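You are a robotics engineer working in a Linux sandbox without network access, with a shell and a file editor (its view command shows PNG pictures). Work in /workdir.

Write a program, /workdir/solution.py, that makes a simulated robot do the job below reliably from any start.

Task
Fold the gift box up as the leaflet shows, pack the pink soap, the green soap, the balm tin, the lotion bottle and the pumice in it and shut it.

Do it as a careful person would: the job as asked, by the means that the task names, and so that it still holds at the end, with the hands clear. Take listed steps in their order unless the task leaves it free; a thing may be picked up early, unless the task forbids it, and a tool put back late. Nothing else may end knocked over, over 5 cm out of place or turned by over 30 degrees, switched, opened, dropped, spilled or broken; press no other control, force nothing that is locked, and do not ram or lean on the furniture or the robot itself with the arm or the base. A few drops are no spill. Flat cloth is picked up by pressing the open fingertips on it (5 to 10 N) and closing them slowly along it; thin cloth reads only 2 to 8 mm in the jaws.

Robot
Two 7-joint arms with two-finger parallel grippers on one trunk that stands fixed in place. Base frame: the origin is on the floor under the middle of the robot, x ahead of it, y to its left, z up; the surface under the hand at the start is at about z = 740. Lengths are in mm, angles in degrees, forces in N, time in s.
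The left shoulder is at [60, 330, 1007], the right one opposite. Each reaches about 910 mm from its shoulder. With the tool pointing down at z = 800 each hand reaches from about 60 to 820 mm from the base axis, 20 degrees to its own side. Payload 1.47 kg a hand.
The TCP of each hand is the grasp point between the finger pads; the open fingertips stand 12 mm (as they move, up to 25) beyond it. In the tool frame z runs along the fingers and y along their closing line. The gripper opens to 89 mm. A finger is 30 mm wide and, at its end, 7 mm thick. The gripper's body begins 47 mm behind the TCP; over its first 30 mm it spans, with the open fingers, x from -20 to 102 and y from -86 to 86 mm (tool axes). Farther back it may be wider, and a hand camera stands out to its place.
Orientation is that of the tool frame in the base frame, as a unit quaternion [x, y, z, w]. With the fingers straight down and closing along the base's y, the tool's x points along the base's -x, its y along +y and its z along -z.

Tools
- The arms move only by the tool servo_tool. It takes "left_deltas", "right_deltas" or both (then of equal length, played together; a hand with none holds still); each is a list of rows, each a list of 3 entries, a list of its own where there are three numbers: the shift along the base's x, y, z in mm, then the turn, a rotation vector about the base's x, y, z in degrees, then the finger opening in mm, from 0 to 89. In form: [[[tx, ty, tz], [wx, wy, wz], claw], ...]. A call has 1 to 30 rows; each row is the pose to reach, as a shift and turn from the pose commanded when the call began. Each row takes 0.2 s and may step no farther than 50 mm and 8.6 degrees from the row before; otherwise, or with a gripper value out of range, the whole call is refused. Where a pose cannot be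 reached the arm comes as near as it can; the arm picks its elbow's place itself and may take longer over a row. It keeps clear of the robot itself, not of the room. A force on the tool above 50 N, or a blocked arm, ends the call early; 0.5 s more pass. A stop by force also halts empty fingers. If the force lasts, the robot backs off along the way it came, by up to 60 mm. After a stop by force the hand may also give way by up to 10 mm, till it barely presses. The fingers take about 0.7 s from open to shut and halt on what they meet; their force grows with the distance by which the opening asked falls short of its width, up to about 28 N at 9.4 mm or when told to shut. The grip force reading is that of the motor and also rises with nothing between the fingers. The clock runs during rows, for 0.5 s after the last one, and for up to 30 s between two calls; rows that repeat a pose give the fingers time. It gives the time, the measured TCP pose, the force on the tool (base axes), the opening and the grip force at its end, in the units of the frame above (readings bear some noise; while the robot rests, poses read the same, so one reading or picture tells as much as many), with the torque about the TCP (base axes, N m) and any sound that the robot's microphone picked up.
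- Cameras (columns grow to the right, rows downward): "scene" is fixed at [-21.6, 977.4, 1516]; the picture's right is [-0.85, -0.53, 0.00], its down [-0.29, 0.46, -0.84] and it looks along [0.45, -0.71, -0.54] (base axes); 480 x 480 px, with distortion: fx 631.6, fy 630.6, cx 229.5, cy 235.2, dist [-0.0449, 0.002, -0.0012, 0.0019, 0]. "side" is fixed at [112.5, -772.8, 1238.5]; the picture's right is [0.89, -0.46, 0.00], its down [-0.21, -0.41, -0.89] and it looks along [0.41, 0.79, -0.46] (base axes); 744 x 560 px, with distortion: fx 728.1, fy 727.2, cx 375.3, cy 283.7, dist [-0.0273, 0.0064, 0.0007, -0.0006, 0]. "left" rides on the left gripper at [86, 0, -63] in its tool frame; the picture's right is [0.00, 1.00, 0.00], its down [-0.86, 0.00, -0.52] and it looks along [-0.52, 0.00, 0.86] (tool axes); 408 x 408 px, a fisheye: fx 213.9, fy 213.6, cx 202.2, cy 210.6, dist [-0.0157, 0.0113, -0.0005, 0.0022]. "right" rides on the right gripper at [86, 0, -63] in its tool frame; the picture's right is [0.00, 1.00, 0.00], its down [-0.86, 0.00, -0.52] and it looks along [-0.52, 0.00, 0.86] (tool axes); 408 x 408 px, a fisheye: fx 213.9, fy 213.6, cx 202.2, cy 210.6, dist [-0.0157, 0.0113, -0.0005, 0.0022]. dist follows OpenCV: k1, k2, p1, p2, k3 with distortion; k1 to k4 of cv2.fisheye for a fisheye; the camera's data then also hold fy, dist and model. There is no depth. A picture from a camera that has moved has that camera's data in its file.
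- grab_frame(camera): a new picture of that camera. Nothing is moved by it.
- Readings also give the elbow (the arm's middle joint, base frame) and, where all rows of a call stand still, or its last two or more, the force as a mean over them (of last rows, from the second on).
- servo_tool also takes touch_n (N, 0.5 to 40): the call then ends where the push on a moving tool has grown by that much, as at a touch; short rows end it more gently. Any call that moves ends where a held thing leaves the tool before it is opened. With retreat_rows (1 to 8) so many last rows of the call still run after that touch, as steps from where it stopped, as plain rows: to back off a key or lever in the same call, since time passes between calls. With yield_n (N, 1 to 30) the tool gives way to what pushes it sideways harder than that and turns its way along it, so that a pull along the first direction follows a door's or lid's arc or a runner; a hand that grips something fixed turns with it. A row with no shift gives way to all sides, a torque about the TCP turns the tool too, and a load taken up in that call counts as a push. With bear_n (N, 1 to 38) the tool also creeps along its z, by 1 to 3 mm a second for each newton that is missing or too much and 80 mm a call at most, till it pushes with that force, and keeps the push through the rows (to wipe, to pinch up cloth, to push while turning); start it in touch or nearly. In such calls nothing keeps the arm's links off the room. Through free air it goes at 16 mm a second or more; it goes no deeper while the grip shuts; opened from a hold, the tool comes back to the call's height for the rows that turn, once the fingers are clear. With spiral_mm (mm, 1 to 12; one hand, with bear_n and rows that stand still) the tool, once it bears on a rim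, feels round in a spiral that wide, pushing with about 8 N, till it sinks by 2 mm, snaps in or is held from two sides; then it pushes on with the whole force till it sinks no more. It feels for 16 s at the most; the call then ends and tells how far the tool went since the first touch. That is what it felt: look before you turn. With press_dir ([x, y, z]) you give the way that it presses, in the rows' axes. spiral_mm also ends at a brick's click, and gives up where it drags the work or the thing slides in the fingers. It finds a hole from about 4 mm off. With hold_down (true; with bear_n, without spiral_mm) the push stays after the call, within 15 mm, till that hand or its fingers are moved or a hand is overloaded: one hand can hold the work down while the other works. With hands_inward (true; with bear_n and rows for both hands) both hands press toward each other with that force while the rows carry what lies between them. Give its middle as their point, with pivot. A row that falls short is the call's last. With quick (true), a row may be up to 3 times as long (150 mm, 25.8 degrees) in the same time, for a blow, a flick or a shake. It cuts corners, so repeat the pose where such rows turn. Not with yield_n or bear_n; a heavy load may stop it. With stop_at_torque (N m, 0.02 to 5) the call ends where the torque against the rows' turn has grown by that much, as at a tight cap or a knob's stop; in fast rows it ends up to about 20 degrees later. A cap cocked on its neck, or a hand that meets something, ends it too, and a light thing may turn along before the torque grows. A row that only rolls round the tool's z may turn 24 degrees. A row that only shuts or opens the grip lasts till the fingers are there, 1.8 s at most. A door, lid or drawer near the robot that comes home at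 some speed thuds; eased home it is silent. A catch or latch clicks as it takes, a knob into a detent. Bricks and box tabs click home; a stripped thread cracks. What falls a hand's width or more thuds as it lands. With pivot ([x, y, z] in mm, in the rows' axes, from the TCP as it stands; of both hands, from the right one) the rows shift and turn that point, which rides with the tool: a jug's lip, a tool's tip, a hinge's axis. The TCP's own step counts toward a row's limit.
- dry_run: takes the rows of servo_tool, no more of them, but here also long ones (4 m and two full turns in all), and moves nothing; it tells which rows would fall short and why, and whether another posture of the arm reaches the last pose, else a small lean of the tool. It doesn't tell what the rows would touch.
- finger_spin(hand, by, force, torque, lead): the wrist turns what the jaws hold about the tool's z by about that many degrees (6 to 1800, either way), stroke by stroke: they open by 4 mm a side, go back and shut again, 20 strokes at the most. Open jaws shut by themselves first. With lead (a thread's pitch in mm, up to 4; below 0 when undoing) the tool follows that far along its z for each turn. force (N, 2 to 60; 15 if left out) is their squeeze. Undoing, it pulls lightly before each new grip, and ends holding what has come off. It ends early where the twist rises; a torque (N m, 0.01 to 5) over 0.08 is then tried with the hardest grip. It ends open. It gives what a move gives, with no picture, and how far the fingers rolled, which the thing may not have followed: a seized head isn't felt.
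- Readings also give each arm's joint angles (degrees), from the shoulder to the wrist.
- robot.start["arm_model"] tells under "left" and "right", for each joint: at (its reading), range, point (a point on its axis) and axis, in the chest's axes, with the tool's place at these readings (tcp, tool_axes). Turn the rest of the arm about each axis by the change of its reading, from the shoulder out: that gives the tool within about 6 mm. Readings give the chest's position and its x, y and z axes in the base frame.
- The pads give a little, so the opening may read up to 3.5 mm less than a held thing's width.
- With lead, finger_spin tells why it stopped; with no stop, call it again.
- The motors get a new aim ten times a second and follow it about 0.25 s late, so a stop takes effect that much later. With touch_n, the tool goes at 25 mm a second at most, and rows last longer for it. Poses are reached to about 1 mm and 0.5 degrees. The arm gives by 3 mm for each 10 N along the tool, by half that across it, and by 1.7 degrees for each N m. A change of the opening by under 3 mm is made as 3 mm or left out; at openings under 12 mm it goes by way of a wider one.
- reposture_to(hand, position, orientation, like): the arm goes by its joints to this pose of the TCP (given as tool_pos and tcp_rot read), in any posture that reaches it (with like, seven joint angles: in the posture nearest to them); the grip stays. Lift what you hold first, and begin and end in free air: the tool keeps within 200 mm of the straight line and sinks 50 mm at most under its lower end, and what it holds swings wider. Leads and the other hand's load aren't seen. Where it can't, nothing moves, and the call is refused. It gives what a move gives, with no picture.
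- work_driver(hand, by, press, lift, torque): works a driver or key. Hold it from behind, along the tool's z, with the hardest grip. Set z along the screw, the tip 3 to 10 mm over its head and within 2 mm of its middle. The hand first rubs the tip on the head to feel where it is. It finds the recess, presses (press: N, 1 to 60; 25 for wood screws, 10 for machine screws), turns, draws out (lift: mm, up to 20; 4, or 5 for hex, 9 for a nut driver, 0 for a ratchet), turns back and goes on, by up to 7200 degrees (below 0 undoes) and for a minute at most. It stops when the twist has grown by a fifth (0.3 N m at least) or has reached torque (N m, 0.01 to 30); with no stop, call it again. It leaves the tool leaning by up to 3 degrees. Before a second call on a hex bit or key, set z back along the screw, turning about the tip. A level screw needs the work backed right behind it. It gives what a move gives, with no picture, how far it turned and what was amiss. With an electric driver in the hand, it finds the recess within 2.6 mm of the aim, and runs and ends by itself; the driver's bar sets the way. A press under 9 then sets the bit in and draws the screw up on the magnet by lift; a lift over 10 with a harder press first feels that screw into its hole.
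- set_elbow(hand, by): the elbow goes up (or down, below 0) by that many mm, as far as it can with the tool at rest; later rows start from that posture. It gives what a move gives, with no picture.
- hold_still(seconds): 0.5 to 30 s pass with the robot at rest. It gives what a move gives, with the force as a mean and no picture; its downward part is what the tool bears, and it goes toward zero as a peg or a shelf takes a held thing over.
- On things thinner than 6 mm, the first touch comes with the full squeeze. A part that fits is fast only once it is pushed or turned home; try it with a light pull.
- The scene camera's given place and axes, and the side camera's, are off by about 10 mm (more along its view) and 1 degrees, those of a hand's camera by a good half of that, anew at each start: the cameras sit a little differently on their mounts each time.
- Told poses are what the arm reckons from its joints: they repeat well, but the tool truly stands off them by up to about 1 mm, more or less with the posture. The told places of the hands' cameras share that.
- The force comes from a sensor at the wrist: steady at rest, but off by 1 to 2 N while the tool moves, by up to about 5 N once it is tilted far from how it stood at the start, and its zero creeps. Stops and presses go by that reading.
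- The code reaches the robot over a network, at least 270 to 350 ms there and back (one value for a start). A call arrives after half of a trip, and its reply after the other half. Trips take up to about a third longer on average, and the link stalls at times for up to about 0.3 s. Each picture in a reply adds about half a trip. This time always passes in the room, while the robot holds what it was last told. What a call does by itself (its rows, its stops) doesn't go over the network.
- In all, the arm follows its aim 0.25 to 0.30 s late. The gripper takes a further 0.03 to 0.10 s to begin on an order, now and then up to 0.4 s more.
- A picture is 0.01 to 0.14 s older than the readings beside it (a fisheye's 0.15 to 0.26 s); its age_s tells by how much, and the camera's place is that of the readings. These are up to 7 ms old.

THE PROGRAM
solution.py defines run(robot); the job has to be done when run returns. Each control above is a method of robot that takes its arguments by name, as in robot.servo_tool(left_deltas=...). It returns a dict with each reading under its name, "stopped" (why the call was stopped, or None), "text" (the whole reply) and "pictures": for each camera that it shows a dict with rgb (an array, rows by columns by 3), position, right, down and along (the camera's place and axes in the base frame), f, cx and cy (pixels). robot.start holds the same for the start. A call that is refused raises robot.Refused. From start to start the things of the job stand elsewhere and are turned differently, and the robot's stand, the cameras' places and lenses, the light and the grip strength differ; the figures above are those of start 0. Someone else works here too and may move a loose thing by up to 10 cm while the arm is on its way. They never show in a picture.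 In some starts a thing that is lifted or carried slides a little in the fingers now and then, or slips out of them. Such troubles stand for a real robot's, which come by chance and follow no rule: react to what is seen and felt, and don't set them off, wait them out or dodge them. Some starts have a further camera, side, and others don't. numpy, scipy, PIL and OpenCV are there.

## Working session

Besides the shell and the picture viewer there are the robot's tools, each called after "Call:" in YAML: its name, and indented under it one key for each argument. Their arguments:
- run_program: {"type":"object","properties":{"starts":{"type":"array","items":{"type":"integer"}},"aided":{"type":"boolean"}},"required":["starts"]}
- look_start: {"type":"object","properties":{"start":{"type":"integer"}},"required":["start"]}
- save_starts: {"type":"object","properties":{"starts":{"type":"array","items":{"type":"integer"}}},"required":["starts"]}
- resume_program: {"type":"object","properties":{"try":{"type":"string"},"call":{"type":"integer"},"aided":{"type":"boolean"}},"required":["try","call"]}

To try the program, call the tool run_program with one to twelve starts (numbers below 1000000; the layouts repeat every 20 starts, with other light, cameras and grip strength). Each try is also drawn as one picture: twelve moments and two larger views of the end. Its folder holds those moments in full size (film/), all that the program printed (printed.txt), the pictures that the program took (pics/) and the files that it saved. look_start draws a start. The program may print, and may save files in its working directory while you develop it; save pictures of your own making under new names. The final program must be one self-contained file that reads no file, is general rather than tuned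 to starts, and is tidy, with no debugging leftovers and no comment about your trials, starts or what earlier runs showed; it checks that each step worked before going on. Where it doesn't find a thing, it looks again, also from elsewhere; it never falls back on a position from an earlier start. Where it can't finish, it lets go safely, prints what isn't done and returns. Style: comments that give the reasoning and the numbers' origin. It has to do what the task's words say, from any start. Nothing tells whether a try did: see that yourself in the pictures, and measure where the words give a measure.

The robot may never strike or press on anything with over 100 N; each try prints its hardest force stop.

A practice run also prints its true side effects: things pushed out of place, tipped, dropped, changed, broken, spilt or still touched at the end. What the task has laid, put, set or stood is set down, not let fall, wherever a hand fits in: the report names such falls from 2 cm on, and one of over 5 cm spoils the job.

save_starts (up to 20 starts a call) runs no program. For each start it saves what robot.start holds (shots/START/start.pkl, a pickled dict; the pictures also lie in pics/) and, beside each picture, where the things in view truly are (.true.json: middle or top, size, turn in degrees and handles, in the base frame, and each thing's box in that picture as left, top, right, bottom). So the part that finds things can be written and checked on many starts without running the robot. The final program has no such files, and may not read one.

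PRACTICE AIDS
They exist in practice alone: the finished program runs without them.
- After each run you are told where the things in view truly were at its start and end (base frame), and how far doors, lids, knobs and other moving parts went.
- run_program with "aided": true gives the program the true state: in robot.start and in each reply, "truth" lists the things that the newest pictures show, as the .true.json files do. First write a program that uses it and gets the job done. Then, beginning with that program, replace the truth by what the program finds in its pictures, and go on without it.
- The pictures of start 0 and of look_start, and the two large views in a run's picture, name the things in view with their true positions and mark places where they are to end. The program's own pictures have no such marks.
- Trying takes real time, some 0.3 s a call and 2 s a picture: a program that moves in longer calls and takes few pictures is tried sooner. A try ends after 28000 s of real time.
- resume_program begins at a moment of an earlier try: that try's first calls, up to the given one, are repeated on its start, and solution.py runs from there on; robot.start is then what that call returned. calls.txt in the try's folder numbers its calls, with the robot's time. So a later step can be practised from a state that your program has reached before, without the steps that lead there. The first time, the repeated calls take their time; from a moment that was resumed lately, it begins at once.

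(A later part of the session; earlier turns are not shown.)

```bash
cd /workdir && cat src/40_steps.py
```

```text
# ---------------------------------------------------------------- the steps

HOVER = 115.0       # fingertips this high pass over the walls, and their camera takes in the whole box


class Stance(namedtuple("Stance", "hand x y z camera lean toward width", defaults=(0, 0, 0))):
    """A hand's pose in the box frame: its fingertips' place, its axes as in tool_axes, and its opening."""

    def at(self, box):
        axes = tool_axes(box.yaw + self.camera, self.lean, box.yaw + self.toward)
        return tip_pose(box.at(self.x, self.y, self.z), axes, self.width)


class Step:
    """One fold, or another piece of the job.

    stances:  the poses that it needs room for; the hand looks from above the first
    folds:    the angles at which it leaves its creases
    outcomes: the states, good and bad, that the pictures afterwards have to tell apart
    least:    the angle from which on the crease of the step's name counts as folded
    """

    def __init__(self, name, hand, stances, folds, least):
        self.name, self.hand, self.stances, self.folds, self.least = name, hand, stances, folds, least
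        self.outcomes = [{name: angle} for angle in range(0, 121, 8)]
        self.made = False

    def done(self, box):
        return self.made and box.folds[self.name] >= self.least


class Flap(Step):
    """Lift a panel by its cut edge, with the side of a fingertip, and fold it over to `final`."""

    def __init__(self, name, hand, crease, length, final, rest, least, push=(12, 16), dwell=0, lever=0.72):
        self.crease, self.out, self.length, self.lever = crease, PANELS[name][2], length, lever * length
        self.hand, self.final, self.push, self.dwell = hand, final, push, dwell
        stances = [self.finger(length + 7, 0), self.pressing(min(final, 140)), self.pressing(final)]
        super().__init__(name, hand, stances, {name: rest}, least)

    def finger(self, out, z):
        """The finger with its inner face `out` from the crease."""
        return Stance(self.hand, *(self.crease + (out + HALF_FINGER) * heading(self.out)[:2]), z, self.out)

    def pressing(self, angle):
        """The finger with its lower edge on the outer face of the panel, when that stands at `angle`."""
        return self.finger(self.lever * cosd(angle) + CARD / 2 * sind(angle),
                           self.lever * sind(angle) + CARD / 2 * (1 - cosd(angle)))

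    def raise_edge(self, rig, box):
        """Stand the panel upright, with the finger against its outer face."""
        first = box.folds[self.name] if box.folds[self.name] > 12 else 0
        if first > 65:                               # it stands already, and only has to go farther
            rig.approach(self.hand, self.finger(self.length, self.lever).at(box))
            rig.go(self.hand, self.pressing(90).at(box), step=5)
            return
        for _ in range(3):
            if self.carry_edge(rig, box, first):
                return
            # Off the table, only the fingertip's corner carries the edge, and may lose it or stick on top of it.
            # The panel then rests at 26 to 38 degrees, where the finger gets well below its edge.
            rig.go(self.hand, self.finger(self.length + 7, self.length).at(box), step=10)
            first = 24
        raise Upset(f"the {self.name} does not stay on the finger")

    def feel_table(self, rig, box):
        """Lower the finger beside the edge and return the height at which it touches."""
        for limit in (2, 2, 4):                      # card that rubs on the finger may end the way down early
            rig.go(self.hand, self.finger(self.length + 7, -4).at(box), touch_n=2.5, step=2.5)
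            height = rig.tip(self.hand)[2] - TABLE
            if -2 < height < limit:
                return height
        raise Upset(f"the finger did not meet the table beside the {self.name}")

    def carry_edge(self, rig, box, first):
        """Nothing fits under the card, so friction has to carry its edge: push on it and go along its arc."""
        hand, length, out, along = self.hand, self.length, box.toward(self.out), box.toward(self.out + 90)
        edge, z, zero = length * cosd(first), length * sind(first) - 6, rig.force(hand)
        rig.approach(hand, self.finger(length + 7, max(z, 9)).at(box))
        if not first:
            z = self.feel_table(rig, box) - 0.9          # which presses it on the table with 3 N
        rig.go(hand, self.finger(edge + 6, z).at(box), self.finger(edge - 4, z).at(box), step=2.5)
        for _ in range(0 if first else 4):
            force = rig.force(hand) - zero
            missing = self.push[0] - force @ out + 0.5 * max(0, force[2])     # less the friction on the table
            if missing < 2:
                break
            rig.shift(hand, -out * min(4, missing / 2), step=2)
        # Up to about 50 degrees the edge cannot slide on the finger, and a level push would only jam it.
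        start, angles = rig.aim[hand], [first] + [angle for angle in (4, 10, 18, 30, 45, 62) if angle > first]
        for low, high in zip(angles, angles[1:]):
            rig.go(hand, *[shifted(start, length * (out * (cosd(a) - cosd(first)) + UP * (sind(a) - sind(first))))
                           for a in np.linspace(low, high, 4)[1:]])
            force = rig.force(hand) - zero
            if not first and high < 45 and force @ out < self.push[0] / 4:
                raise Upset(f"the edge of the {self.name} slipped off the finger")
            # Keep up the push, and give way sideways; the arm's stiffness is about 2.5 and 5 N/mm there.
            push = self.push[high >= 10] * cosd(high) if high < 45 else 0
            start = shifted(start, along * np.clip(force @ along / 5, -1, 1)
                            - out * np.clip((push - force @ out) / 2.5, -1.5, 3.5))
        # From here the finger slides down onto the panel's face, which then bears on it with 2 to 4 N.
        stuck = rig.go(hand, self.pressing(90).at(box), touch_n=14, step=5)
        force = rig.force(hand) - zero
        return not stuck and force @ out > 1.2 and force[2] < 8

    def work(self, job):
        rig, box = job.rig, job.box
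        self.raise_edge(rig, box)
        arc = [self.pressing(angle).at(box) for angle in np.linspace(90, self.final, 1 + (self.final - 82) // 8)]
        rig.go(self.hand, *arc, step=7)
        if self.dwell:
            # A crease that is held over sets farther.  It resists with 4 N; 9 N take the panel as far as it goes.
            rig.bear(self.hand, 9, UP * cosd(self.final) - box.toward(self.out) * sind(self.final))
            rig.wait(self.dwell)
        rig.go(self.hand, *arc[::-1], self.finger(self.length + 7, self.lever).at(box), step=15)


class Ear(Step):
    """Sweep an ear of a raised side inward with a fingertip, round its upright crease."""

    def __init__(self, side, end, final, rest, least, dwell=0):
        self.hand, self.end, self.final, self.dwell = side, 1 if end == "back" else -1, final, dwell
        name = f"{side} {end} ear"
        super().__init__(name, side, [self.finger(0, 30), self.finger(80), self.finger(115), self.finger(final)],
                         {name: rest}, least)

    def finger(self, angle, gap=0):
        """On the ear's outer face 34 mm from its crease.  Only the tip may touch, low down, or the side would
        tilt inward and the ear's corner catch in a crease of the floor; so the finger leans out at first."""
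        off, outward = HALF_FINGER + gap, 90 - 90 * SIGN[self.hand]
        x = SIDE_X - 34 * sind(angle) + off * cosd(angle)
        y = self.end * (EAR_Y + 34 * cosd(angle) + off * sind(angle)) + CARD / 2
        z, lean = np.interp(angle, [30, 110], [8, 12]), np.interp(angle, [40, 90], [12, 0])
        return Stance(self.hand, SIGN[self.hand] * x, y, z, outward, lean, outward)

    def work(self, job):
        rig, box = job.rig, job.box
        first = np.clip(box.folds[self.name] - 35, 0, 45)
        rig.approach(self.hand, self.finger(first, 0 if first else 30).at(box))
        # An ear takes about 1 N.
        if rig.go(self.hand, *[self.finger(angle).at(box) for angle in np.linspace(first, self.final, 14)], touch_n=10):
            rig.go(self.hand, self.finger(45, 10).at(box), step=10)
            raise Upset(f"the {self.name} caught on something")
        if self.dwell:
            rig.wait(self.dwell)
        rig.go(self.hand, *[self.finger(angle).at(box) for angle in np.linspace(self.final, 45, 9)], step=10)


class Upright(Step):
    """Folding its ears leaves a side leaning out by 5 degrees more; a push up to upright undoes that."""

    def __init__(self, side):
        self.beside = Stance(side, SIGN[side] * (SIDE_X + HALF_FINGER + 24), 0, 7, 90 - 90 * SIGN[side])
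        super().__init__(side + " side", side, [self.beside], {}, 0)
        self.outcomes = []

    def work(self, job):
        rig, box = job.rig, job.box
        rig.approach(self.hand, self.beside.at(box))
        rig.shift(self.hand, -25 * SIGN[self.hand] * box.X, touch_n=6, step=4)
        rig.go(self.hand, self.beside.at(box), step=10)


class FrontWall(Flap):
    """Stand the front wall up, roll the inner wall over the ears and snap its tabs into the floor."""

    HOLD = Stance("left", 0, 48, CARD, 118, 28, 118), 28
    CREASED = {"wall top": 3, "inner wall": 58}
    LOCKED = {"front wall": 89.5, "wall top": 80.5, "inner wall": 98.5, "left side": 89, "right side": 89,
              "left front ear": 89.6, "right front ear": 89.6}
    # The fingertip's way (Y, z): over the wall, round the inner crease at 32 mm from it, then off the
    # inner wall's edge and after it into the corner.  Each go bends the strip more, which lowers the way
    # over it: the heights are for bends of up to 80 and of 107 degrees.
    OVER = [(-91, 59, 57), (-75, 64, 57), (-55, 71, 57), (-36, 62, 51), (-22, 55, 46)]
    DOWN = [(-22, 42), (-27, 31), (-31, 20), (-35, 10), (-40, 5), (-54, 4.5)]

    def __init__(self):
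        # Of the strip's two inner creases, the one that yields first takes nearly all of a fold.  That has to
        # be the farther one, or the tabs drag on the floor; a hard push along the card picks it out.  The wall
        # is then lifted by the bend that this leaves, since the whole strip would buckle.
        self.inner = Flap("inner wall", "right", (0, INNER_Y), INNER_Y - INNER_EDGE, 135, 58, 40, push=(12, 25))
        super().__init__("front wall", "right", (0, -WALL_Y), -WALL_Y - INNER_Y + 0.4, 90, 89.5, 80, lever=0.62)
        self.ridge = Stance("left", -78, -70, 64, 90, 35, 180)
        self.stances = self.inner.stances + [self.rolling(-22, 55), self.ridge]
        self.folds = self.LOCKED
        self.outcomes = [dict.fromkeys(("front wall", "wall top", "inner wall"), 0), self.LOCKED] + [
            {"front wall": wall, "wall top": top, "inner wall": 57 + 0.4 * top}
            for wall in range(0, 66, 13) for top in (4, 20, 36)]

    @staticmethod
    def rolling(y, z):
        return Stance("right", 25, y, z, -90)       # off the middle, which leaves room for the other hand

    def roll(self, job):
        rig, box = job.rig, job.box
        if box.folds["inner wall"] < self.inner.least:
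            self.inner.work(job)
            box = box.folded(self.CREASED)
        rig.approach("right", self.finger(self.length + 35, 9).at(box))
        self.raise_edge(rig, box)
        bend = box.folds["wall top"] + box.folds["inner wall"]
        rig.go("right", *[self.rolling(y, np.interp(bend, (80, 107), z)).at(box) for y, *z in self.OVER], step=5)
        # It takes up to 20 N.  An ear that has been drawn inward blocks the way, and springs back when let go.
        if rig.go("right", *[self.rolling(*place).at(box) for place in self.DOWN], touch_n=35, step=3):
            raise Upset("the inner wall is blocked")
        if rig.force("right") @ box.Y < 3.5:        # rolled over, it springs against the finger with 7 N or more
            raise Upset("the inner wall got away from the finger")

    def work(self, job):
        rig, box = job.rig, job.box
        rig.heard = ""
        if box.folds["front wall"] < self.least:
            self.roll(job)
        else:                                       # wedged just short of its slots
            rig.go("right", lifted(self.rolling(-25, 5).at(box), job.height()))
            rig.approach("right", self.rolling(-25, 5).at(box))
            rig.go("right", self.rolling(*self.DOWN[-1]).at(box), touch_n=20, step=3)
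        # Only the right finger keeps the wall from springing open, so it stays until the tabs are home.
        for again in (False, True, True):
            if again:
                job.hold(*self.HOLD)
                rig.bear("right", 1, -UP)
            self.snap(rig, box)
            if "click" in rig.heard:
                break
        rig.rise("right", 0)
        rig.shift("right", 25 * box.Y + 10 * UP)
        if "click" not in rig.heard:
            raise Upset("the tabs did not click")

    def snap(self, rig, box):
        """Push the inner wall home, take over the hold with that finger, and press on the ridge with the other."""
        rig.bear("right", 15, -box.Y)
        rig.bear("right", 30, -UP, rows=12, hold_down=True)      # slipping by 1 mm, it would let the tabs miss
        rig.rise("left", 75)
        rig.holder = "right"
        rig.go("left", *[self.ridge._replace(**place).at(box) for place in (
            {"x": -85, "y": 40, "z": 85}, {"x": -85, "z": 85}, {})], step=25)
        rig.shift("left", -14 * UP, touch_n=3, step=3)
        for force in (12, 20, 30, 37):
            if rig.heard.count("click") < 2:
                rig.bear("left", force, -UP)
        rig.rise("left", 85)


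class BackWall(Step):
    """Take the lid by a wing and swing it up with the back wall.  That springs back to about 39 degrees."""

    def __init__(self):
        self.wide = Stance("right", WING_X + 20, 185, 9, 90, 8, 90, 46)
        super().__init__("back wall", "right", [self.wide, self.pinching(45), self.pinching(89)], {"back wall": 39}, 25)

    def pinching(self, angle):
        """The shut jaws on the wing, their tips 16 mm above the table while the back wall lies flat."""
        y, z = self.wide.y - WALL_Y, 16 - CARD / 2
        return Stance("right", WING_X, WALL_Y + y * cosd(angle) - z * sind(angle),
                      CARD / 2 + y * sind(angle) + z * cosd(angle), 90, self.wide.lean - angle, 90)

    def work(self, job):
        rig, box = job.rig, job.box
        rig.approach("right", self.wide.at(box))
        # The outer finger rises with the wing's edge as it pushes that in, since a level push would jam it.
        rig.go("right", self.wide._replace(x=WING_X + 7).at(box),
               self.pinching(0)._replace(width=self.wide.width).at(box), step=3)
        # Snapping shut would jolt the card under the holding finger.  From 8 mm, the full squeeze still comes.
        rig.go("right", *[self.pinching(0).at(box)._replace(width=width) for width in (36, 26, 16, 12, 8)])
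        rig.grip("right", 0)
        if not 1 < rig.read("right", "width") < 7:
            rig.grip("right", 70)
            raise Upset("the jaws missed the wing")
        rig.go("right", *[self.pinching(angle).at(box) for angle in np.linspace(0, 89, 20)], step=12)
        rig.wait(8)
        rig.go("right", *[self.pinching(angle).at(box) for angle in np.linspace(89, 45, 7)], step=12)
        free = shifted(rig.aim["right"], 8 * box.X)._replace(width=70)
        rig.go("right", free, free, free, free)
        rig.shift("right", -70 * free.axes[:, 2])


class Pack(Step):
    """Put the things into the box."""

    # Three in front and two behind, clear of where the wings and the flap will come down.  Each row fills from
    # its far end, so that a thing which slips out on its way in lands on the bare floor.
    SLOTS = {name: Stance("right", x, y, CARD + 1, camera) for name, x, y, camera in (
        ("pink soap", -55, -23, -90), ("green soap", 0, -23, -90), ("balm tin", -48, 35, -90),
        ("lotion bottle", 34, 35, 180), ("pumice", 55, -21, -90))}
    OVER_WALL = 72.0        # the walls are 51 high, and a thing may slide down in the jaws

    def __init__(self):
        super().__init__("packing", "right", list(self.SLOTS.values()), {}, 0)
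        self.outcomes = []

    def done(self, box):
        return self.made

    def work(self, job):
        tries = dict.fromkeys(self.SLOTS, 0)
        while True:
            inside = job.look_inside()
            # One that has come to lie elsewhere in the box is set right, unless that has failed already.
            missing = [name for name, slot in self.SLOTS.items() if name not in inside
                       or tries[name] < 4 and np.linalg.norm(inside[name][:2] - slot[1:3]) > 15]
            if not missing:
                return
            name = min(missing, key=lambda name: tries[name] // 2)       # the others may be what is in its way
            tries[name] += 1
            if tries[name] > 8:
                raise Failed(f"the {name} could not be put into the box")
            try:
                self.put(job, name, self.take(job, name, wary=tries[name] < 3), stack=tries[name] > 4)
            except Upset as upset:
                print("trying again:", upset)
                job.let_go()

    @staticmethod
    def take(job, name, wary):
        """Returns the pose in which the thing was taken."""
        rig, width = job.rig, LOOKS[name][1]
        thing, base = job.find(name)
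        pose = job.grasp(thing, base)
        rig.straighten("right")
        if thing.on_edge:
            job.tip_over(thing, base, pose.axes)
            raise Upset(f"the {name} stood on its edge")
        rig.travel("right", lifted(pose, max(base + 45, 54)), job.height())
        if wary:                                     # someone may have moved it meanwhile
            close = find_things(job.look("right"), thing.place, 40, base).get(name)
            if not close or np.linalg.norm(close.place - thing.place) > 9:
                raise Upset(f"the {name} is no longer where it was seen")
        if rig.go("right", pose, touch_n=5, step=5) and rig.tip("right")[2] > TABLE + base + 12:
            job.push_clear(thing, base, pose.axes)
            raise Upset(f"the fingers met something beside the {name}")
        rig.grip("right", width - 10)                # which gives the full squeeze
        if abs(rig.read("right", "width") - width) > 4:
            rig.grip("right", pose.width)
            raise Upset(f"the jaws missed the {name}")
        job.load = name
        return rig.aim["right"]

    def put(self, job, name, taken, stack):
        rig, box = job.rig, job.box
        slot = self.SLOTS[name]._replace(width=taken.width)
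        way = [lifted(slot.at(box), self.OVER_WALL)]
        if (abs(box.local(taken.tcp)[:2]) > [SIDE_X, WALL_Y]).any():
            # Low, so that it falls little should it slip out: to beside the box first, then over the wall.
            beside, low = slot._replace(x=SIDE_X + 75).at(box), BOARD_HEIGHT + THING_HEIGHT + 16
            way = [lifted(taken, low), lifted(beside, low), lifted(beside, self.OVER_WALL)] + way
        else:
            way = [lifted(taken, self.OVER_WALL)] + way
        if min(Arm("right", pose).distance(box.place()) for pose in rig.rows("right", way[:2])) < 3:
            way = [lifted(taken, job.height()), lifted(way[-1], job.height()), way[-1]]
        rig.go("right", way[0], step=15)
        rig.go("right", *way[1:], step=25)
        rig.go("right", shifted(slot.at(box), -3 * UP), touch_n=3, step=3)
        # Had it slid in the jaws, it may have come down on a wall or on another thing; there is room for the latter.
        if rig.tip("right")[2] > TABLE + (28 if stack else 17) and rig.holds("right"):
            rig.go("right", *way[::-1], lifted(taken, taken.tcp[2] - TABLE), step=25)
            raise Upset(f"the {name} did not go down into its place")
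        job.release()


class Shut(Step):
    """Squeeze the wings in from both sides, lead the lid down by them, and press it home."""

    def __init__(self):
        ends = [self.squeezing(hand, *angles, x=x) for hand in HANDS[::-1]
                for angles, x in (((39, 0), 136), ((70, 20), 91), ((90, 69), 125))]
        super().__init__("lid", "right", ends + [self.pressing(91)], {
            "back wall": 90, "lid": 90, "left wing": 88, "right wing": 88}, 80)
        self.outcomes = [{"back wall": wall, "lid": lid} for wall in range(30, 91, 10) for lid in range(0, 91, 10)]
        self.outcomes += [{**self.folds, side + " wing": 44} for side in HANDS]      # shut, with that wing outside

    def done(self, box):
        return super().done(box) and min(box.folds[side + " wing"] for side in HANDS) > 70

    @staticmethod
    def squeezing(hand, wall, lid, x, above=26.0, drift=0.0):
        """A fingertip's inner edge at `x`, on the wing 100 mm from the lid's crease and `above` its face."""
        height = LID_Y - WALL_Y
        y = WALL_Y + height * cosd(wall) + 100 * cosd(wall + lid) - above * sind(wall + lid) - drift
        z = CARD / 2 + height * sind(wall) + 100 * sind(wall + lid) + above * cosd(wall + lid)
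        outward = 90 - 90 * SIGN[hand]
        # Leaning out by 8 degrees, only the tip touches, and the lid can turn about it.
        return Stance(hand, SIGN[hand] * (x + HALF_FINGER * cosd(8)), y, z - HALF_FINGER * sind(8), outward, 8, outward)

    @staticmethod
    def pressing(lid):
        """A finger on top of the lid, 116 mm from its crease, with the back wall upright."""
        return Stance("left", -10, WALL_Y - 116 * sind(lid) + HALF_FINGER + CARD / 2 * cosd(lid),
                      50 + 116 * cosd(lid) + CARD / 2 * sind(lid), 90)

    def lead_down(self, job):
        rig, box = job.rig, job.box
        wall, lid = box.folds["back wall"], box.folds["lid"]

        def both(places):
            rig.play({hand: [self.squeezing(hand, *place).at(box) for place in places] for hand in HANDS}, step=9)

        for hand in HANDS:
            beside = self.squeezing(hand, wall, lid, 136, 12).at(box)
            rig.travel(hand, lifted(beside, job.height() + 10), job.height())
            rig.elbow_out(hand)
            rig.approach(hand, beside)
        # In along the arc of the wings' edges, to 1 mm past upright.
        both([(wall, lid, WING_X + 39 * cosd(angle), 26 + 39 * (sind(angle) - 1)) for angle in (40, 50, 60, 70, 80, 88)]
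             + [(wall, lid, WING_X - 1)])
        # The lid's crease is bent along with the wall's: with a straight lid, the wall's spring would drag the box.
        bent = max(lid, 34)
        both([(*angles, WING_X - 1) for angles in np.linspace((wall, lid), (90, bent), 22)])
        # Drawing forward all the while keeps the wall upright, so that the wings clear the ears; the box slides along.
        draw = 20
        both([(90, angle, WING_X - 2, 26, draw * share ** 0.5)
              for angle, share in np.linspace((bent, 0), (69, 1), 17)])
        both([(90, 69, x, 26, draw) for x in (97, 125)])      # the lid lags by 7 degrees; its wings are in from 55
        job.box = box.moved(*box.at(0, -draw)[:2], box.yaw).folded({**self.folds, "lid": 62})

    def work(self, job):
        rig = job.rig
        if job.box.folds["lid"] < 50:
            self.lead_down(job)
            job.inspect([self])
            if job.box.folds["lid"] < 50 or job.box.folds["back wall"] < 78:
                raise Upset("the wings did not go in")
        box = job.box
        rig.travel("left", self.pressing(42).at(box), job.height())
        rig.go("left", *[self.pressing(angle).at(box) for angle in np.linspace(42, 91, 12)], touch_n=12, step=6)
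        if rig.tip("left")[2] > TABLE + 54:
            raise Upset("the lid does not go home")


class Group(namedtuple("Group", "holder force steps")):
    """Steps that are done under one hold: the holding finger's stance and how hard it presses."""


def side_step(side, hand):
    # A side goes over until its ears meet the floor, at 137 degrees, and then stays at 83.  Leaning out
    # more, it would lift its ears above the front wall.
    return Flap(side + " side", hand, (SIGN[side] * SIDE_X, 0), SIDE_LENGTH, 140, 83, 70, dwell=8)


def floor_hold(hand, side, y=0, swing=0):
    """On the floor and leaning away from the side that is worked on."""
    away = 90 + 90 * SIGN[side] + swing
    return Stance(hand, -SIGN[side] * 30, y, CARD, away, 20, away)


def first_sides():
    """The flat blank cannot be slid, so one side has to be raised wherever it lies: all the ways to do that."""
    return [Group(floor_hold(OTHER[hand], side, y, swing), 28, [side_step(side, hand)])
            for swing in (0, 40, -40, 80, -80) for y in (0, 35, -35) for side in HANDS for hand in (side, OTHER[side])]


def later_groups(first):
    """The rest of the leaflet's steps, after the side named `first` is up."""
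    second = OTHER[first]

    def ears(side):
        return [Ear(side, end, 155, 80, 55) for end in ("front", "back")] + [Upright(side)]

    def wing(side):
        # A wing has to stay springy, as the lid is led by it: folded no farther than upright, it rests at 44.
        # The back ear is folded again now that the side stands firm, or the lid's wing would land on it.
        return [Flap(side + " wing", side, (SIGN[side] * WING_X, 205), WING_LENGTH - 1, 90, 44, 28, push=(11, 15)),
                Ear(side, "back", 160, 92, 55, dwell=2)]

    # The flap has to rest past upright to find its way in behind the front wall.
    flap = Flap("flap", "left", (0, FLAP_Y), FLAP_LENGTH + 0.5, 172, 102, 80, push=(13, 18), dwell=8)
    return [
        Group(floor_hold(first, second), 28, [side_step(second, second)] + ears(second)),
        Group(floor_hold(second, first), 24, ears(first)),
        Group(*FrontWall.HOLD, [FrontWall()]),
        Group(Stance("right", 40, 172, CARD, -40, 30, -22), 34, [flap] + wing("left")),
        Group(Stance("left", -20, 190, CARD, 180, 25, 180), 30, wing("right")),
        Group(floor_hold("left", "right", -10), 18, [BackWall()]),
        Group(None, 0, [Pack()]),
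        Group(None, 0, [Shut()])]
```

```bash
cd /workdir && cat src/50_plan.py src/60_job.py
```

```text
# ---------------------------------------------------------------- where to work

def arm_spare(arm, room):
    """In mm; a degree of the last joint's travel, which ends at 175, counts for two."""
    return min(arm.spare, 2 * (160 - abs(arm.roll)), arm.clearance(room) - 8)


def spares(group, box, room):
    """Everything that this group of steps could run short of with the box here, in mm."""
    yield room.clearance(box.place()).min() - 8
    holder = group.holder and Arm(group.holder.hand, group.holder.at(box))
    if holder:
        yield arm_spare(holder, room)
    for step in group.steps:
        for stance in step.stances:
            arm = Arm(stance.hand, stance.at(box))
            yield arm_spare(arm, room)
            if holder and stance.hand != group.holder.hand:
                yield 3 * (arm.gap(holder) - 5)
            if stance.z == 0:                            # the finger feels for the table there
                yield box.at(stance.x, stance.y)[0] - room.edge - 25
        yield Arm(step.hand, lifted(step.stances[0].at(box), HOVER)).spare + 8


def spare(group, box, room, floor=-np.inf):
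    """The least of the spares; the count is cut short once that is under `floor`."""
    # The floor stays on the table, and well on it where nothing holds it; each hand stays on its own side.
    least = min(box.at(x, y)[0] for x in (-SIDE_X, SIDE_X) for y in (-WALL_Y, WALL_Y)) - room.edge
    least = min(least + (10 if group.holder else -30), 3 * (42 - abs(wrap(box.yaw + 78))))
    for value in spares(group, box, room):
        least = min(least, value)
        if least < floor:
            break
    return least


def work_places(groups, box, room):
    """Poses for the box, the best first: room for as many of the next groups as can be, and the most of it."""
    rated = []
    for x in room.edge + np.arange(80, 321, 20):
        for y in range(60, 381, 20):
            for yaw in range(-108, -41, 11):
                trial, least, count = box.moved(x, y, yaw), 20, 0
                for group in groups:
                    value = spare(group, trial, room, 4 if count else -30)
                    if value >= 4 or not count:
                        least = min(least, value)
                    if value < 4:
                        break
                    count += 1
                    trial = trial.folded({name: angle for step in group.steps for name, angle in step.folds.items()})
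                cost = np.linalg.norm(trial.centre - box.centre) / 30 + abs(yaw + 80) / 10
                rated.append((count + min(least, 20) / 10 - cost / 20, least, box.moved(x, y, yaw)))
    return [(least, place) for _, least, place in sorted(rated, key=lambda row: -row[0])]


def drag_plan(box, goal, room):
    """The best way to drag the box to `goal` by a raised side: its spare, the jaws' stance and the box's poses."""
    start, end = np.array([*box.centre[:2], box.yaw]), np.array([*goal.centre[:2], box.yaw + wrap(goal.yaw - box.yaw)])
    allowed = min(room.clearance(box.place()).min() - 3, 8)
    plans = []
    for corner in (start, [*end[:2], start[2]], [*start[:2], end[2]]):
        way = [box.moved(*pose) for pose in (*np.linspace(start, corner, 7), *np.linspace(corner, end, 7))]
        clear = min(room.clearance(place.place()).min() for place in way) - allowed
        for side in (side for side in HANDS if box.folds[side + " side"] > 55):
            for stance in (Stance(hand, SIGN[side] * SIDE_X, 0, 22, camera) for hand in HANDS for camera in (-90, 90)):
                arms = [Arm(stance.hand, stance.at(place)) for place in way]
                if max(abs(np.diff([arm.roll for arm in arms]))) < 90:
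                    least = min(clear + 3, *(arm_spare(arm, room) for arm in arms))
                    plans.append((min(least, 3) + 0.01 * min(least, 30) + (stance.hand == side) - len(plans) / 100,
                                  least, stance, way))
    return max(plans, key=lambda plan: plan[0], default=(0, -np.inf, None, None))[1:]


# ---------------------------------------------------------------- the job

class Job:
    def __init__(self, robot):
        self.robot, self.rig = robot, Rig(robot)
        self.mounts = {hand: np.zeros(7) for hand in HANDS}
        self.box = self.room = None
        self.locked = set()          # creases that cannot move any more
        self.seen = {}               # where each thing was last seen
        self.load = None             # the thing in the right hand
        self.groups = []             # what is left to do

    def look(self, hand):
        self.rig.go(hand, self.rig.aim[hand])        # pictures lag by up to 0.26 s, so rest a moment first
        self.rig.take_over(hand)                     # in free air, this drops the offset that a press has left
        return View(hand, self.robot.grab_frame(camera=hand)["pictures"][hand], self.mounts[hand])

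    def height(self):
        """At which the fingertips can travel anywhere over the box."""
        return max(HOVER, self.box.place()[:, 2].max() - TABLE + 45)

    def calibrate(self, hand):
        """Find the flat blank, and fit the mount of this hand's camera to views of it from all round."""
        # From the blank's middle: x, y and the camera's side.  The right hand's second view takes in the things.
        places = {"left": [(-70, 0, 180), (-40, 110, 90), (40, 30, 0), (-20, 330, 90)],
                  "right": [(-40, -130, -90), (-30, -400, -90), (70, -160, 0), (-90, -110, 170)]}[hand]
        for aside in (0, 120, -120):
            views, self.mounts[hand][:] = [], 0
            for x, y, camera in places:
                pose = Pose(self.box.at(0, 60, 270) + [x, y + (0 if views else aside), 0], tool_axes(camera), 89)
                while Arm(hand, pose).spare < 15:
                    pose = shifted(pose, 10 * unit(SHOULDER[hand] + [300, 0, 0] - pose.tcp))
                self.rig.travel(hand, pose, 200)
                views.append(self.look(hand))
                if len(views) == 1:
                    self.box = fit_box(views, search_box(views[0], self.box, 250, 180))
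            self.box = fit_box(views, self.box, mount=self.mounts[hand], widths=(12, 8, 5, 3, 3))
            # Had someone moved the blank between two of the pictures, they would not agree.
            counts = np.array([agreement([view], self.box) for view in views])
            if (counts[:, 0] >= 0.6 * counts[:, 1]).all() and counts[:, 0].sum() > 200:
                self.rig.make_way(hand, 230)
                self.rig.straighten(hand)
                return views
        raise Failed("the flat box was not found")

    def survey(self):
        self.rig.jump("right", Pose(np.array([400.0, -330, 1020]), tool_axes(-90), 89))
        self.box = Box(450, 170, -70)                # the middle of the search, where both hands reach well
        left, right = self.calibrate("left"), self.calibrate("right")
        self.room = self.rig.room = Room(left + right, self.box)
        for view in right[:2]:
            self.note(find_things(view, view.position, 350))

    def note(self, things):
        self.seen.update({name: thing.place for name, thing in things.items()
                          if thing.place[0] > self.room.edge and self.room.look_up(self.room.tall, thing.place) > 0})

    def locate(self, views, steps=()):
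        """Fit the box to the views, after telling how these steps came out.  Returns whether it is there."""
        for wide in (False, True):
            box = search_box(views[-1], self.box, 130, 24) if wide else self.box
            if steps:
                box = fit_box(views, box, widths=(9, 5))
            for step in steps:
                if step.outcomes:
                    box = likeliest(views, box, step.outcomes)
            loose = {name: 5 for name, angle in box.folds.items() if angle > 5 and name not in self.locked}
            box = fit_box(views, box, loose)
            hits, due = agreement(views, box)
            if hits > 30 and hits > (0.55 if wide else 0.68) * due:
                self.box = box
                return True
        return False

    def inspect(self, steps=()):
        """Let go, and look at the box from both sides."""
        rig = self.rig
        rig.come_up(self.height())
        for higher in (0, 90):
            views = []
            for hand in sorted(HANDS, key=lambda hand: -abs(rig.tip(hand)[1] - self.box.centre[1])):
                outward = -SIGN[hand] * 90
                tip = self.box.at(0, 40, max(170, self.height() + 10) + higher) + heading(outward) * (125 + higher)
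                with contextlib.suppress(Upset):         # a view from short of the place will do
                    rig.travel(hand, tip_pose(tip, tool_axes(outward, 15, outward)), self.height())
                views.append(self.look(hand))
                with contextlib.suppress(Upset):
                    rig.straighten(hand)
            if self.locate(views, steps):
                return
        raise Failed("the box is not to be found any more")

    def make_room(self, groups):
        """Drag the box by a raised side to where the next steps can be done, unless they can be done here."""
        rig = self.rig
        for _ in range(3):
            box, here = self.box, spare(groups[0], self.box, self.room)
            if here >= 0:
                return
            for least, goal in work_places(groups, box, self.room)[:60]:
                free, stance, way = drag_plan(box, goal, self.room)
                if least > here + 4 and free >= 0:
                    break
            else:
                return
            # The side leans outward; the jaws come down over the middle of the part that they take.
            side = "right side" if stance.x > 0 else "left side"
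            wide = stance._replace(x=stance.x + math.copysign(30 * cosd(box.folds[side]), stance.x), width=44).at(box)
            rig.travel(stance.hand, lifted(wide, 60), self.height())
            if rig.spare_along(stance.hand, [stance.at(place) for place in way]) < 15:
                rig.make_way(OTHER[stance.hand], self.height())
            if not rig.go(stance.hand, wide, touch_n=5, step=5):
                rig.grip(stance.hand, 0)
                if 1 < rig.read(stance.hand, "width") < 7:
                    rig.go(stance.hand, *[shifted(stance.at(place), UP) for place in way[1:]], step=15, angle=4)
                rig.grip(stance.hand, 34)
            self.box = way[-1]
            self.inspect()

    def hold(self, stance, force):
        """Press a fingertip on the card and leave it there.  Leaning, it touches with its edge."""
        rig, hand = self.rig, stance.hand
        pose = shifted(stance.at(self.box), UP * HALF_FINGER * sind(stance.lean))
        rig.travel(hand, lifted(pose, self.height() + 10), self.height())
        rig.elbow_out(hand)
        rig.approach(hand, lifted(pose, 62))
        if not rig.go(hand, shifted(pose, 9 * UP), touch_n=5, step=5):
            rig.go(hand, shifted(pose, -9 * UP), touch_n=3, step=3)
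        if abs(rig.read(hand, "tool_pos")[2] - pose.tcp[2]) > 6:
            raise Upset("the holding finger did not come down on the card")
        rig.bear(hand, force, -UP, hold_down=True, yield_n=1)
        rig.holder = hand

    def carry_out(self, group):
        rig = self.rig
        if group.holder:
            self.hold(group.holder, group.force)
        for step in group.steps:
            if step.done(self.box):
                continue
            if group.holder:
                # Seen from right above the spot, the camera's remaining errors matter least.
                rig.travel(step.hand, lifted(step.stances[0].at(self.box), self.height()), self.height())
                if not self.locate([self.look(step.hand)]) or np.linalg.norm(
                        self.box.local(rig.tip(rig.holder))[:2] - group.holder[1:3]) > 12:
                    raise Upset("the box is not under the holding finger as planned")
            step.work(self)
            step.made, self.box = True, self.box.folded(step.folds)

    def finish(self, choices, later=()):
        """Do one of these groups, the one with the most room, until the pictures show all its steps done."""
        for _ in range(6):
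            if len(choices) > 1:
                group = max(choices, key=lambda group: min(20, *spares(group, self.box, self.room)))
            else:
                group = choices[0]
            steps = [step for step in group.steps if not step.done(self.box)]
            try:
                if len(choices) == 1:
                    self.make_room([group, *later])
                self.carry_out(group)
            except Upset as upset:
                print("trying again:", upset)
                self.let_go()
            self.inspect(steps)
            if all(step.done(self.box) for step in group.steps):
                return group
        raise Failed("gave up at the " + next(step.name for step in group.steps if not step.done(self.box)))

    def release(self):
        """Open the jaws just enough to clear the thing, and come up."""
        self.rig.grip("right", LOOKS[self.load][1] + 6)
        self.load = None
        self.rig.rise("right", 70)

    def let_go(self):
        """After an upset: set down what the hand still carries, and open jaws that hold the card."""
        rig = self.rig
        for hand in HANDS:
            rig.take_over(hand)
        if self.load:
            self.seen[self.load] = rig.tip("right")
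            if rig.holds("right"):
                rig.shift("right", UP * (TABLE - rig.tip("right")[2]), touch_n=3, step=3)
            self.release()
        for hand in HANDS:
            if rig.holds(hand):
                rig.grip(hand, 34)

    def ground(self, place):
        """The height of what a thing at this place lies on."""
        return BOARD_HEIGHT if self.room.look_up(self.room.low, place) < 0 else CARD / 2

    def find(self, name):
        """Look for a thing from right above: where it was last seen, else wherever the right hand can see.

        Returns the thing and the height of its ground.
        """
        rig, edge = self.rig, self.room.edge
        for spot in [None, (edge + 230, -200), self.box.at(100, 0)[:2], (edge + 130, -400), (edge + 350, -330)]:
            if spot is not None:
                rig.travel("right", self.overhead(np.array([*spot, TABLE]), 260), self.height())
                view = self.look("right")
                self.note(find_things(view, view.position, 350))
            for _ in range(2):
                if name not in self.seen:
                    break
                place = self.seen.pop(name)
                rig.travel("right", self.overhead(place, self.height()), self.height())
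                view, base = self.look("right"), self.ground(place)
                things = find_things(view, place, 170, base)
                if name not in things:
                    things = {**find_things(view, place, 120, base, on_edge=name), **things}
                self.note(things)
                if name in things and np.linalg.norm(things[name].place[:2] - place[:2]) < 35:
                    return things[name], self.ground(things[name].place)
        raise Upset(f"the {name} was not found")

    def overhead(self, place, height):
        """A pose of the right hand with its camera over `place`, from the side that suits the arm best."""
        def merit(pose):
            arm = Arm("right", pose)
            return min(arm_spare(arm, self.room), 30) - abs(arm.roll - 60) / 20

        above = np.array([*place[:2], TABLE + height])
        return max((tip_pose(above - 70 * heading(camera), tool_axes(camera), 89) for camera in range(-180, 180, 30)),
                   key=merit)

    def around(self, thing):
        """What may be in the way at a thing: the places of the others, and the rims of the raised card."""
        card = self.box.place()
        return [place for name, place in self.seen.items() if name != thing.name], card[card[:, 2] > TABLE + 10]

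    def grasp(self, thing, base):
        """The pose in which to take a thing across its width, with the fingertips 3 mm above its ground."""
        length, width = LOOKS[thing.name][:2]
        cameras = (thing.yaw, thing.yaw + 180) if length > width or thing.on_edge else range(0, 360, 15)
        others, card = self.around(thing)

        def merit(pose):
            arm = Arm("right", pose)
            fingers = [pose.tcp[:2] + way * (pose.width / 2 + 4) * pose.axes[:2, 1] for way in (-1, 1)]
            beside = [np.linalg.norm(finger - other[:2]) - 28 for finger in fingers for other in others]
            room = min(10, arm.spare, 2 * (160 - abs(arm.roll)), arm.distance(card) + 12, *beside)
            return room - abs(arm.roll - 60) / 50 + pose.width / 10

        tip = np.array([*thing.place[:2], TABLE + base + 3])
        return max((tip_pose(tip, tool_axes(camera), width + play) for camera in cameras for play in (24, 16, 8)),
                   key=merit)

    def room_along(self, thing, way, distances):
        """The least room at these distances from a thing in one direction; the others reach 25 mm round."""
        others, card = self.around(thing)
        spots = [(thing.place + far * way)[:2] for far in distances]
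        return min(min(spot[0] - self.room.edge, np.linalg.norm(card[:, :2] - spot, axis=1).min(),
                       *(np.linalg.norm(other[:2] - spot) - 25 for other in others)) for spot in spots)

    def poke(self, place, base, axes):
        """Lower the shut fingers to half a flat thing's height.  Returns whether they touched something."""
        low = tip_pose(np.array([*place[:2], TABLE + base + 11]), axes)
        self.rig.travel("right", lifted(low, 62), self.height())
        return self.rig.go("right", low, touch_n=3, step=3)

    def tip_over(self, thing, base, axes):
        """Lay a thing flat that stands on edge: press on the rim of its top, and draw that to the freer side."""
        way = max((axes[:, 1], -axes[:, 1]), key=lambda way: self.room_along(thing, way, (20, 40)))
        if self.poke(thing.place + 12 * way, base, axes) and self.rig.tip("right")[2] < TABLE + base + 47:   # no wall
            self.rig.shift("right", 36 * way, step=2, bear_n=5, press_dir=(-UP).tolist())

    def push_clear(self, thing, base, axes):
        """Push a thing out from between others by about 45 mm, if there is room for the fingers and for it."""
        ways = [sign * axes[:, k] for k in (0, 1) for sign in (-1, 1)]
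        rooms = [self.room_along(thing, way, (-65, -45, 40, 60)) for way in ways]
        way = ways[np.argmax(rooms)]
        if max(rooms) > 15 and not self.poke(thing.place - 65 * way, base, axes):
            self.rig.shift("right", 68 * way, touch_n=4, step=5)

    def look_inside(self):
        """The things that lie in the box, with their places in its frame."""
        for _ in range(2):
            self.rig.travel("right", Stance("right", 20, 30, 140, -90, 8, -45, 89).at(self.box), 140)
            view, before = self.look("right"), self.box
            if not self.locate([view]) or np.linalg.norm(self.box.centre - before.centre) > 8:
                self.box = before
                self.inspect()
            else:
                break
        things = find_things(view, self.box.centre, 130, CARD)
        self.note(things)
        places = {name: self.box.local(thing.place) for name, thing in things.items()}
        return {name: place for name, place in places.items() if (abs(place[:2]) < [SIDE_X - 15, WALL_Y - 15]).all()}

    def run(self):
        self.survey()
        first = self.finish(first_sides()).steps[0]
        self.groups = later_groups(first.name.split()[0])
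        self.work_through()

    def work_through(self):
        while self.groups:
            group = self.finish(self.groups[:1], self.groups[1:])
            if isinstance(group.steps[0], FrontWall):
                self.box, self.locked = self.box.folded(FrontWall.LOCKED), set(FrontWall.LOCKED)
            self.groups.pop(0)

    def give_up(self, reason):
        left = dict.fromkeys(step.name for group in self.groups for step in group.steps if not step.done(self.box))
        print(f"not done: {', '.join(left) or 'folding, packing and shutting the box'} ({reason})")
        for move in (self.let_go, lambda: self.rig.come_up(200)):
            with contextlib.suppress(Failed, Upset, self.robot.Refused):
                move()


def run(robot):
    job = Job(robot)
    try:
        job.run()
    except (Failed, Upset, robot.Refused) as error:
        job.give_up(error)
```

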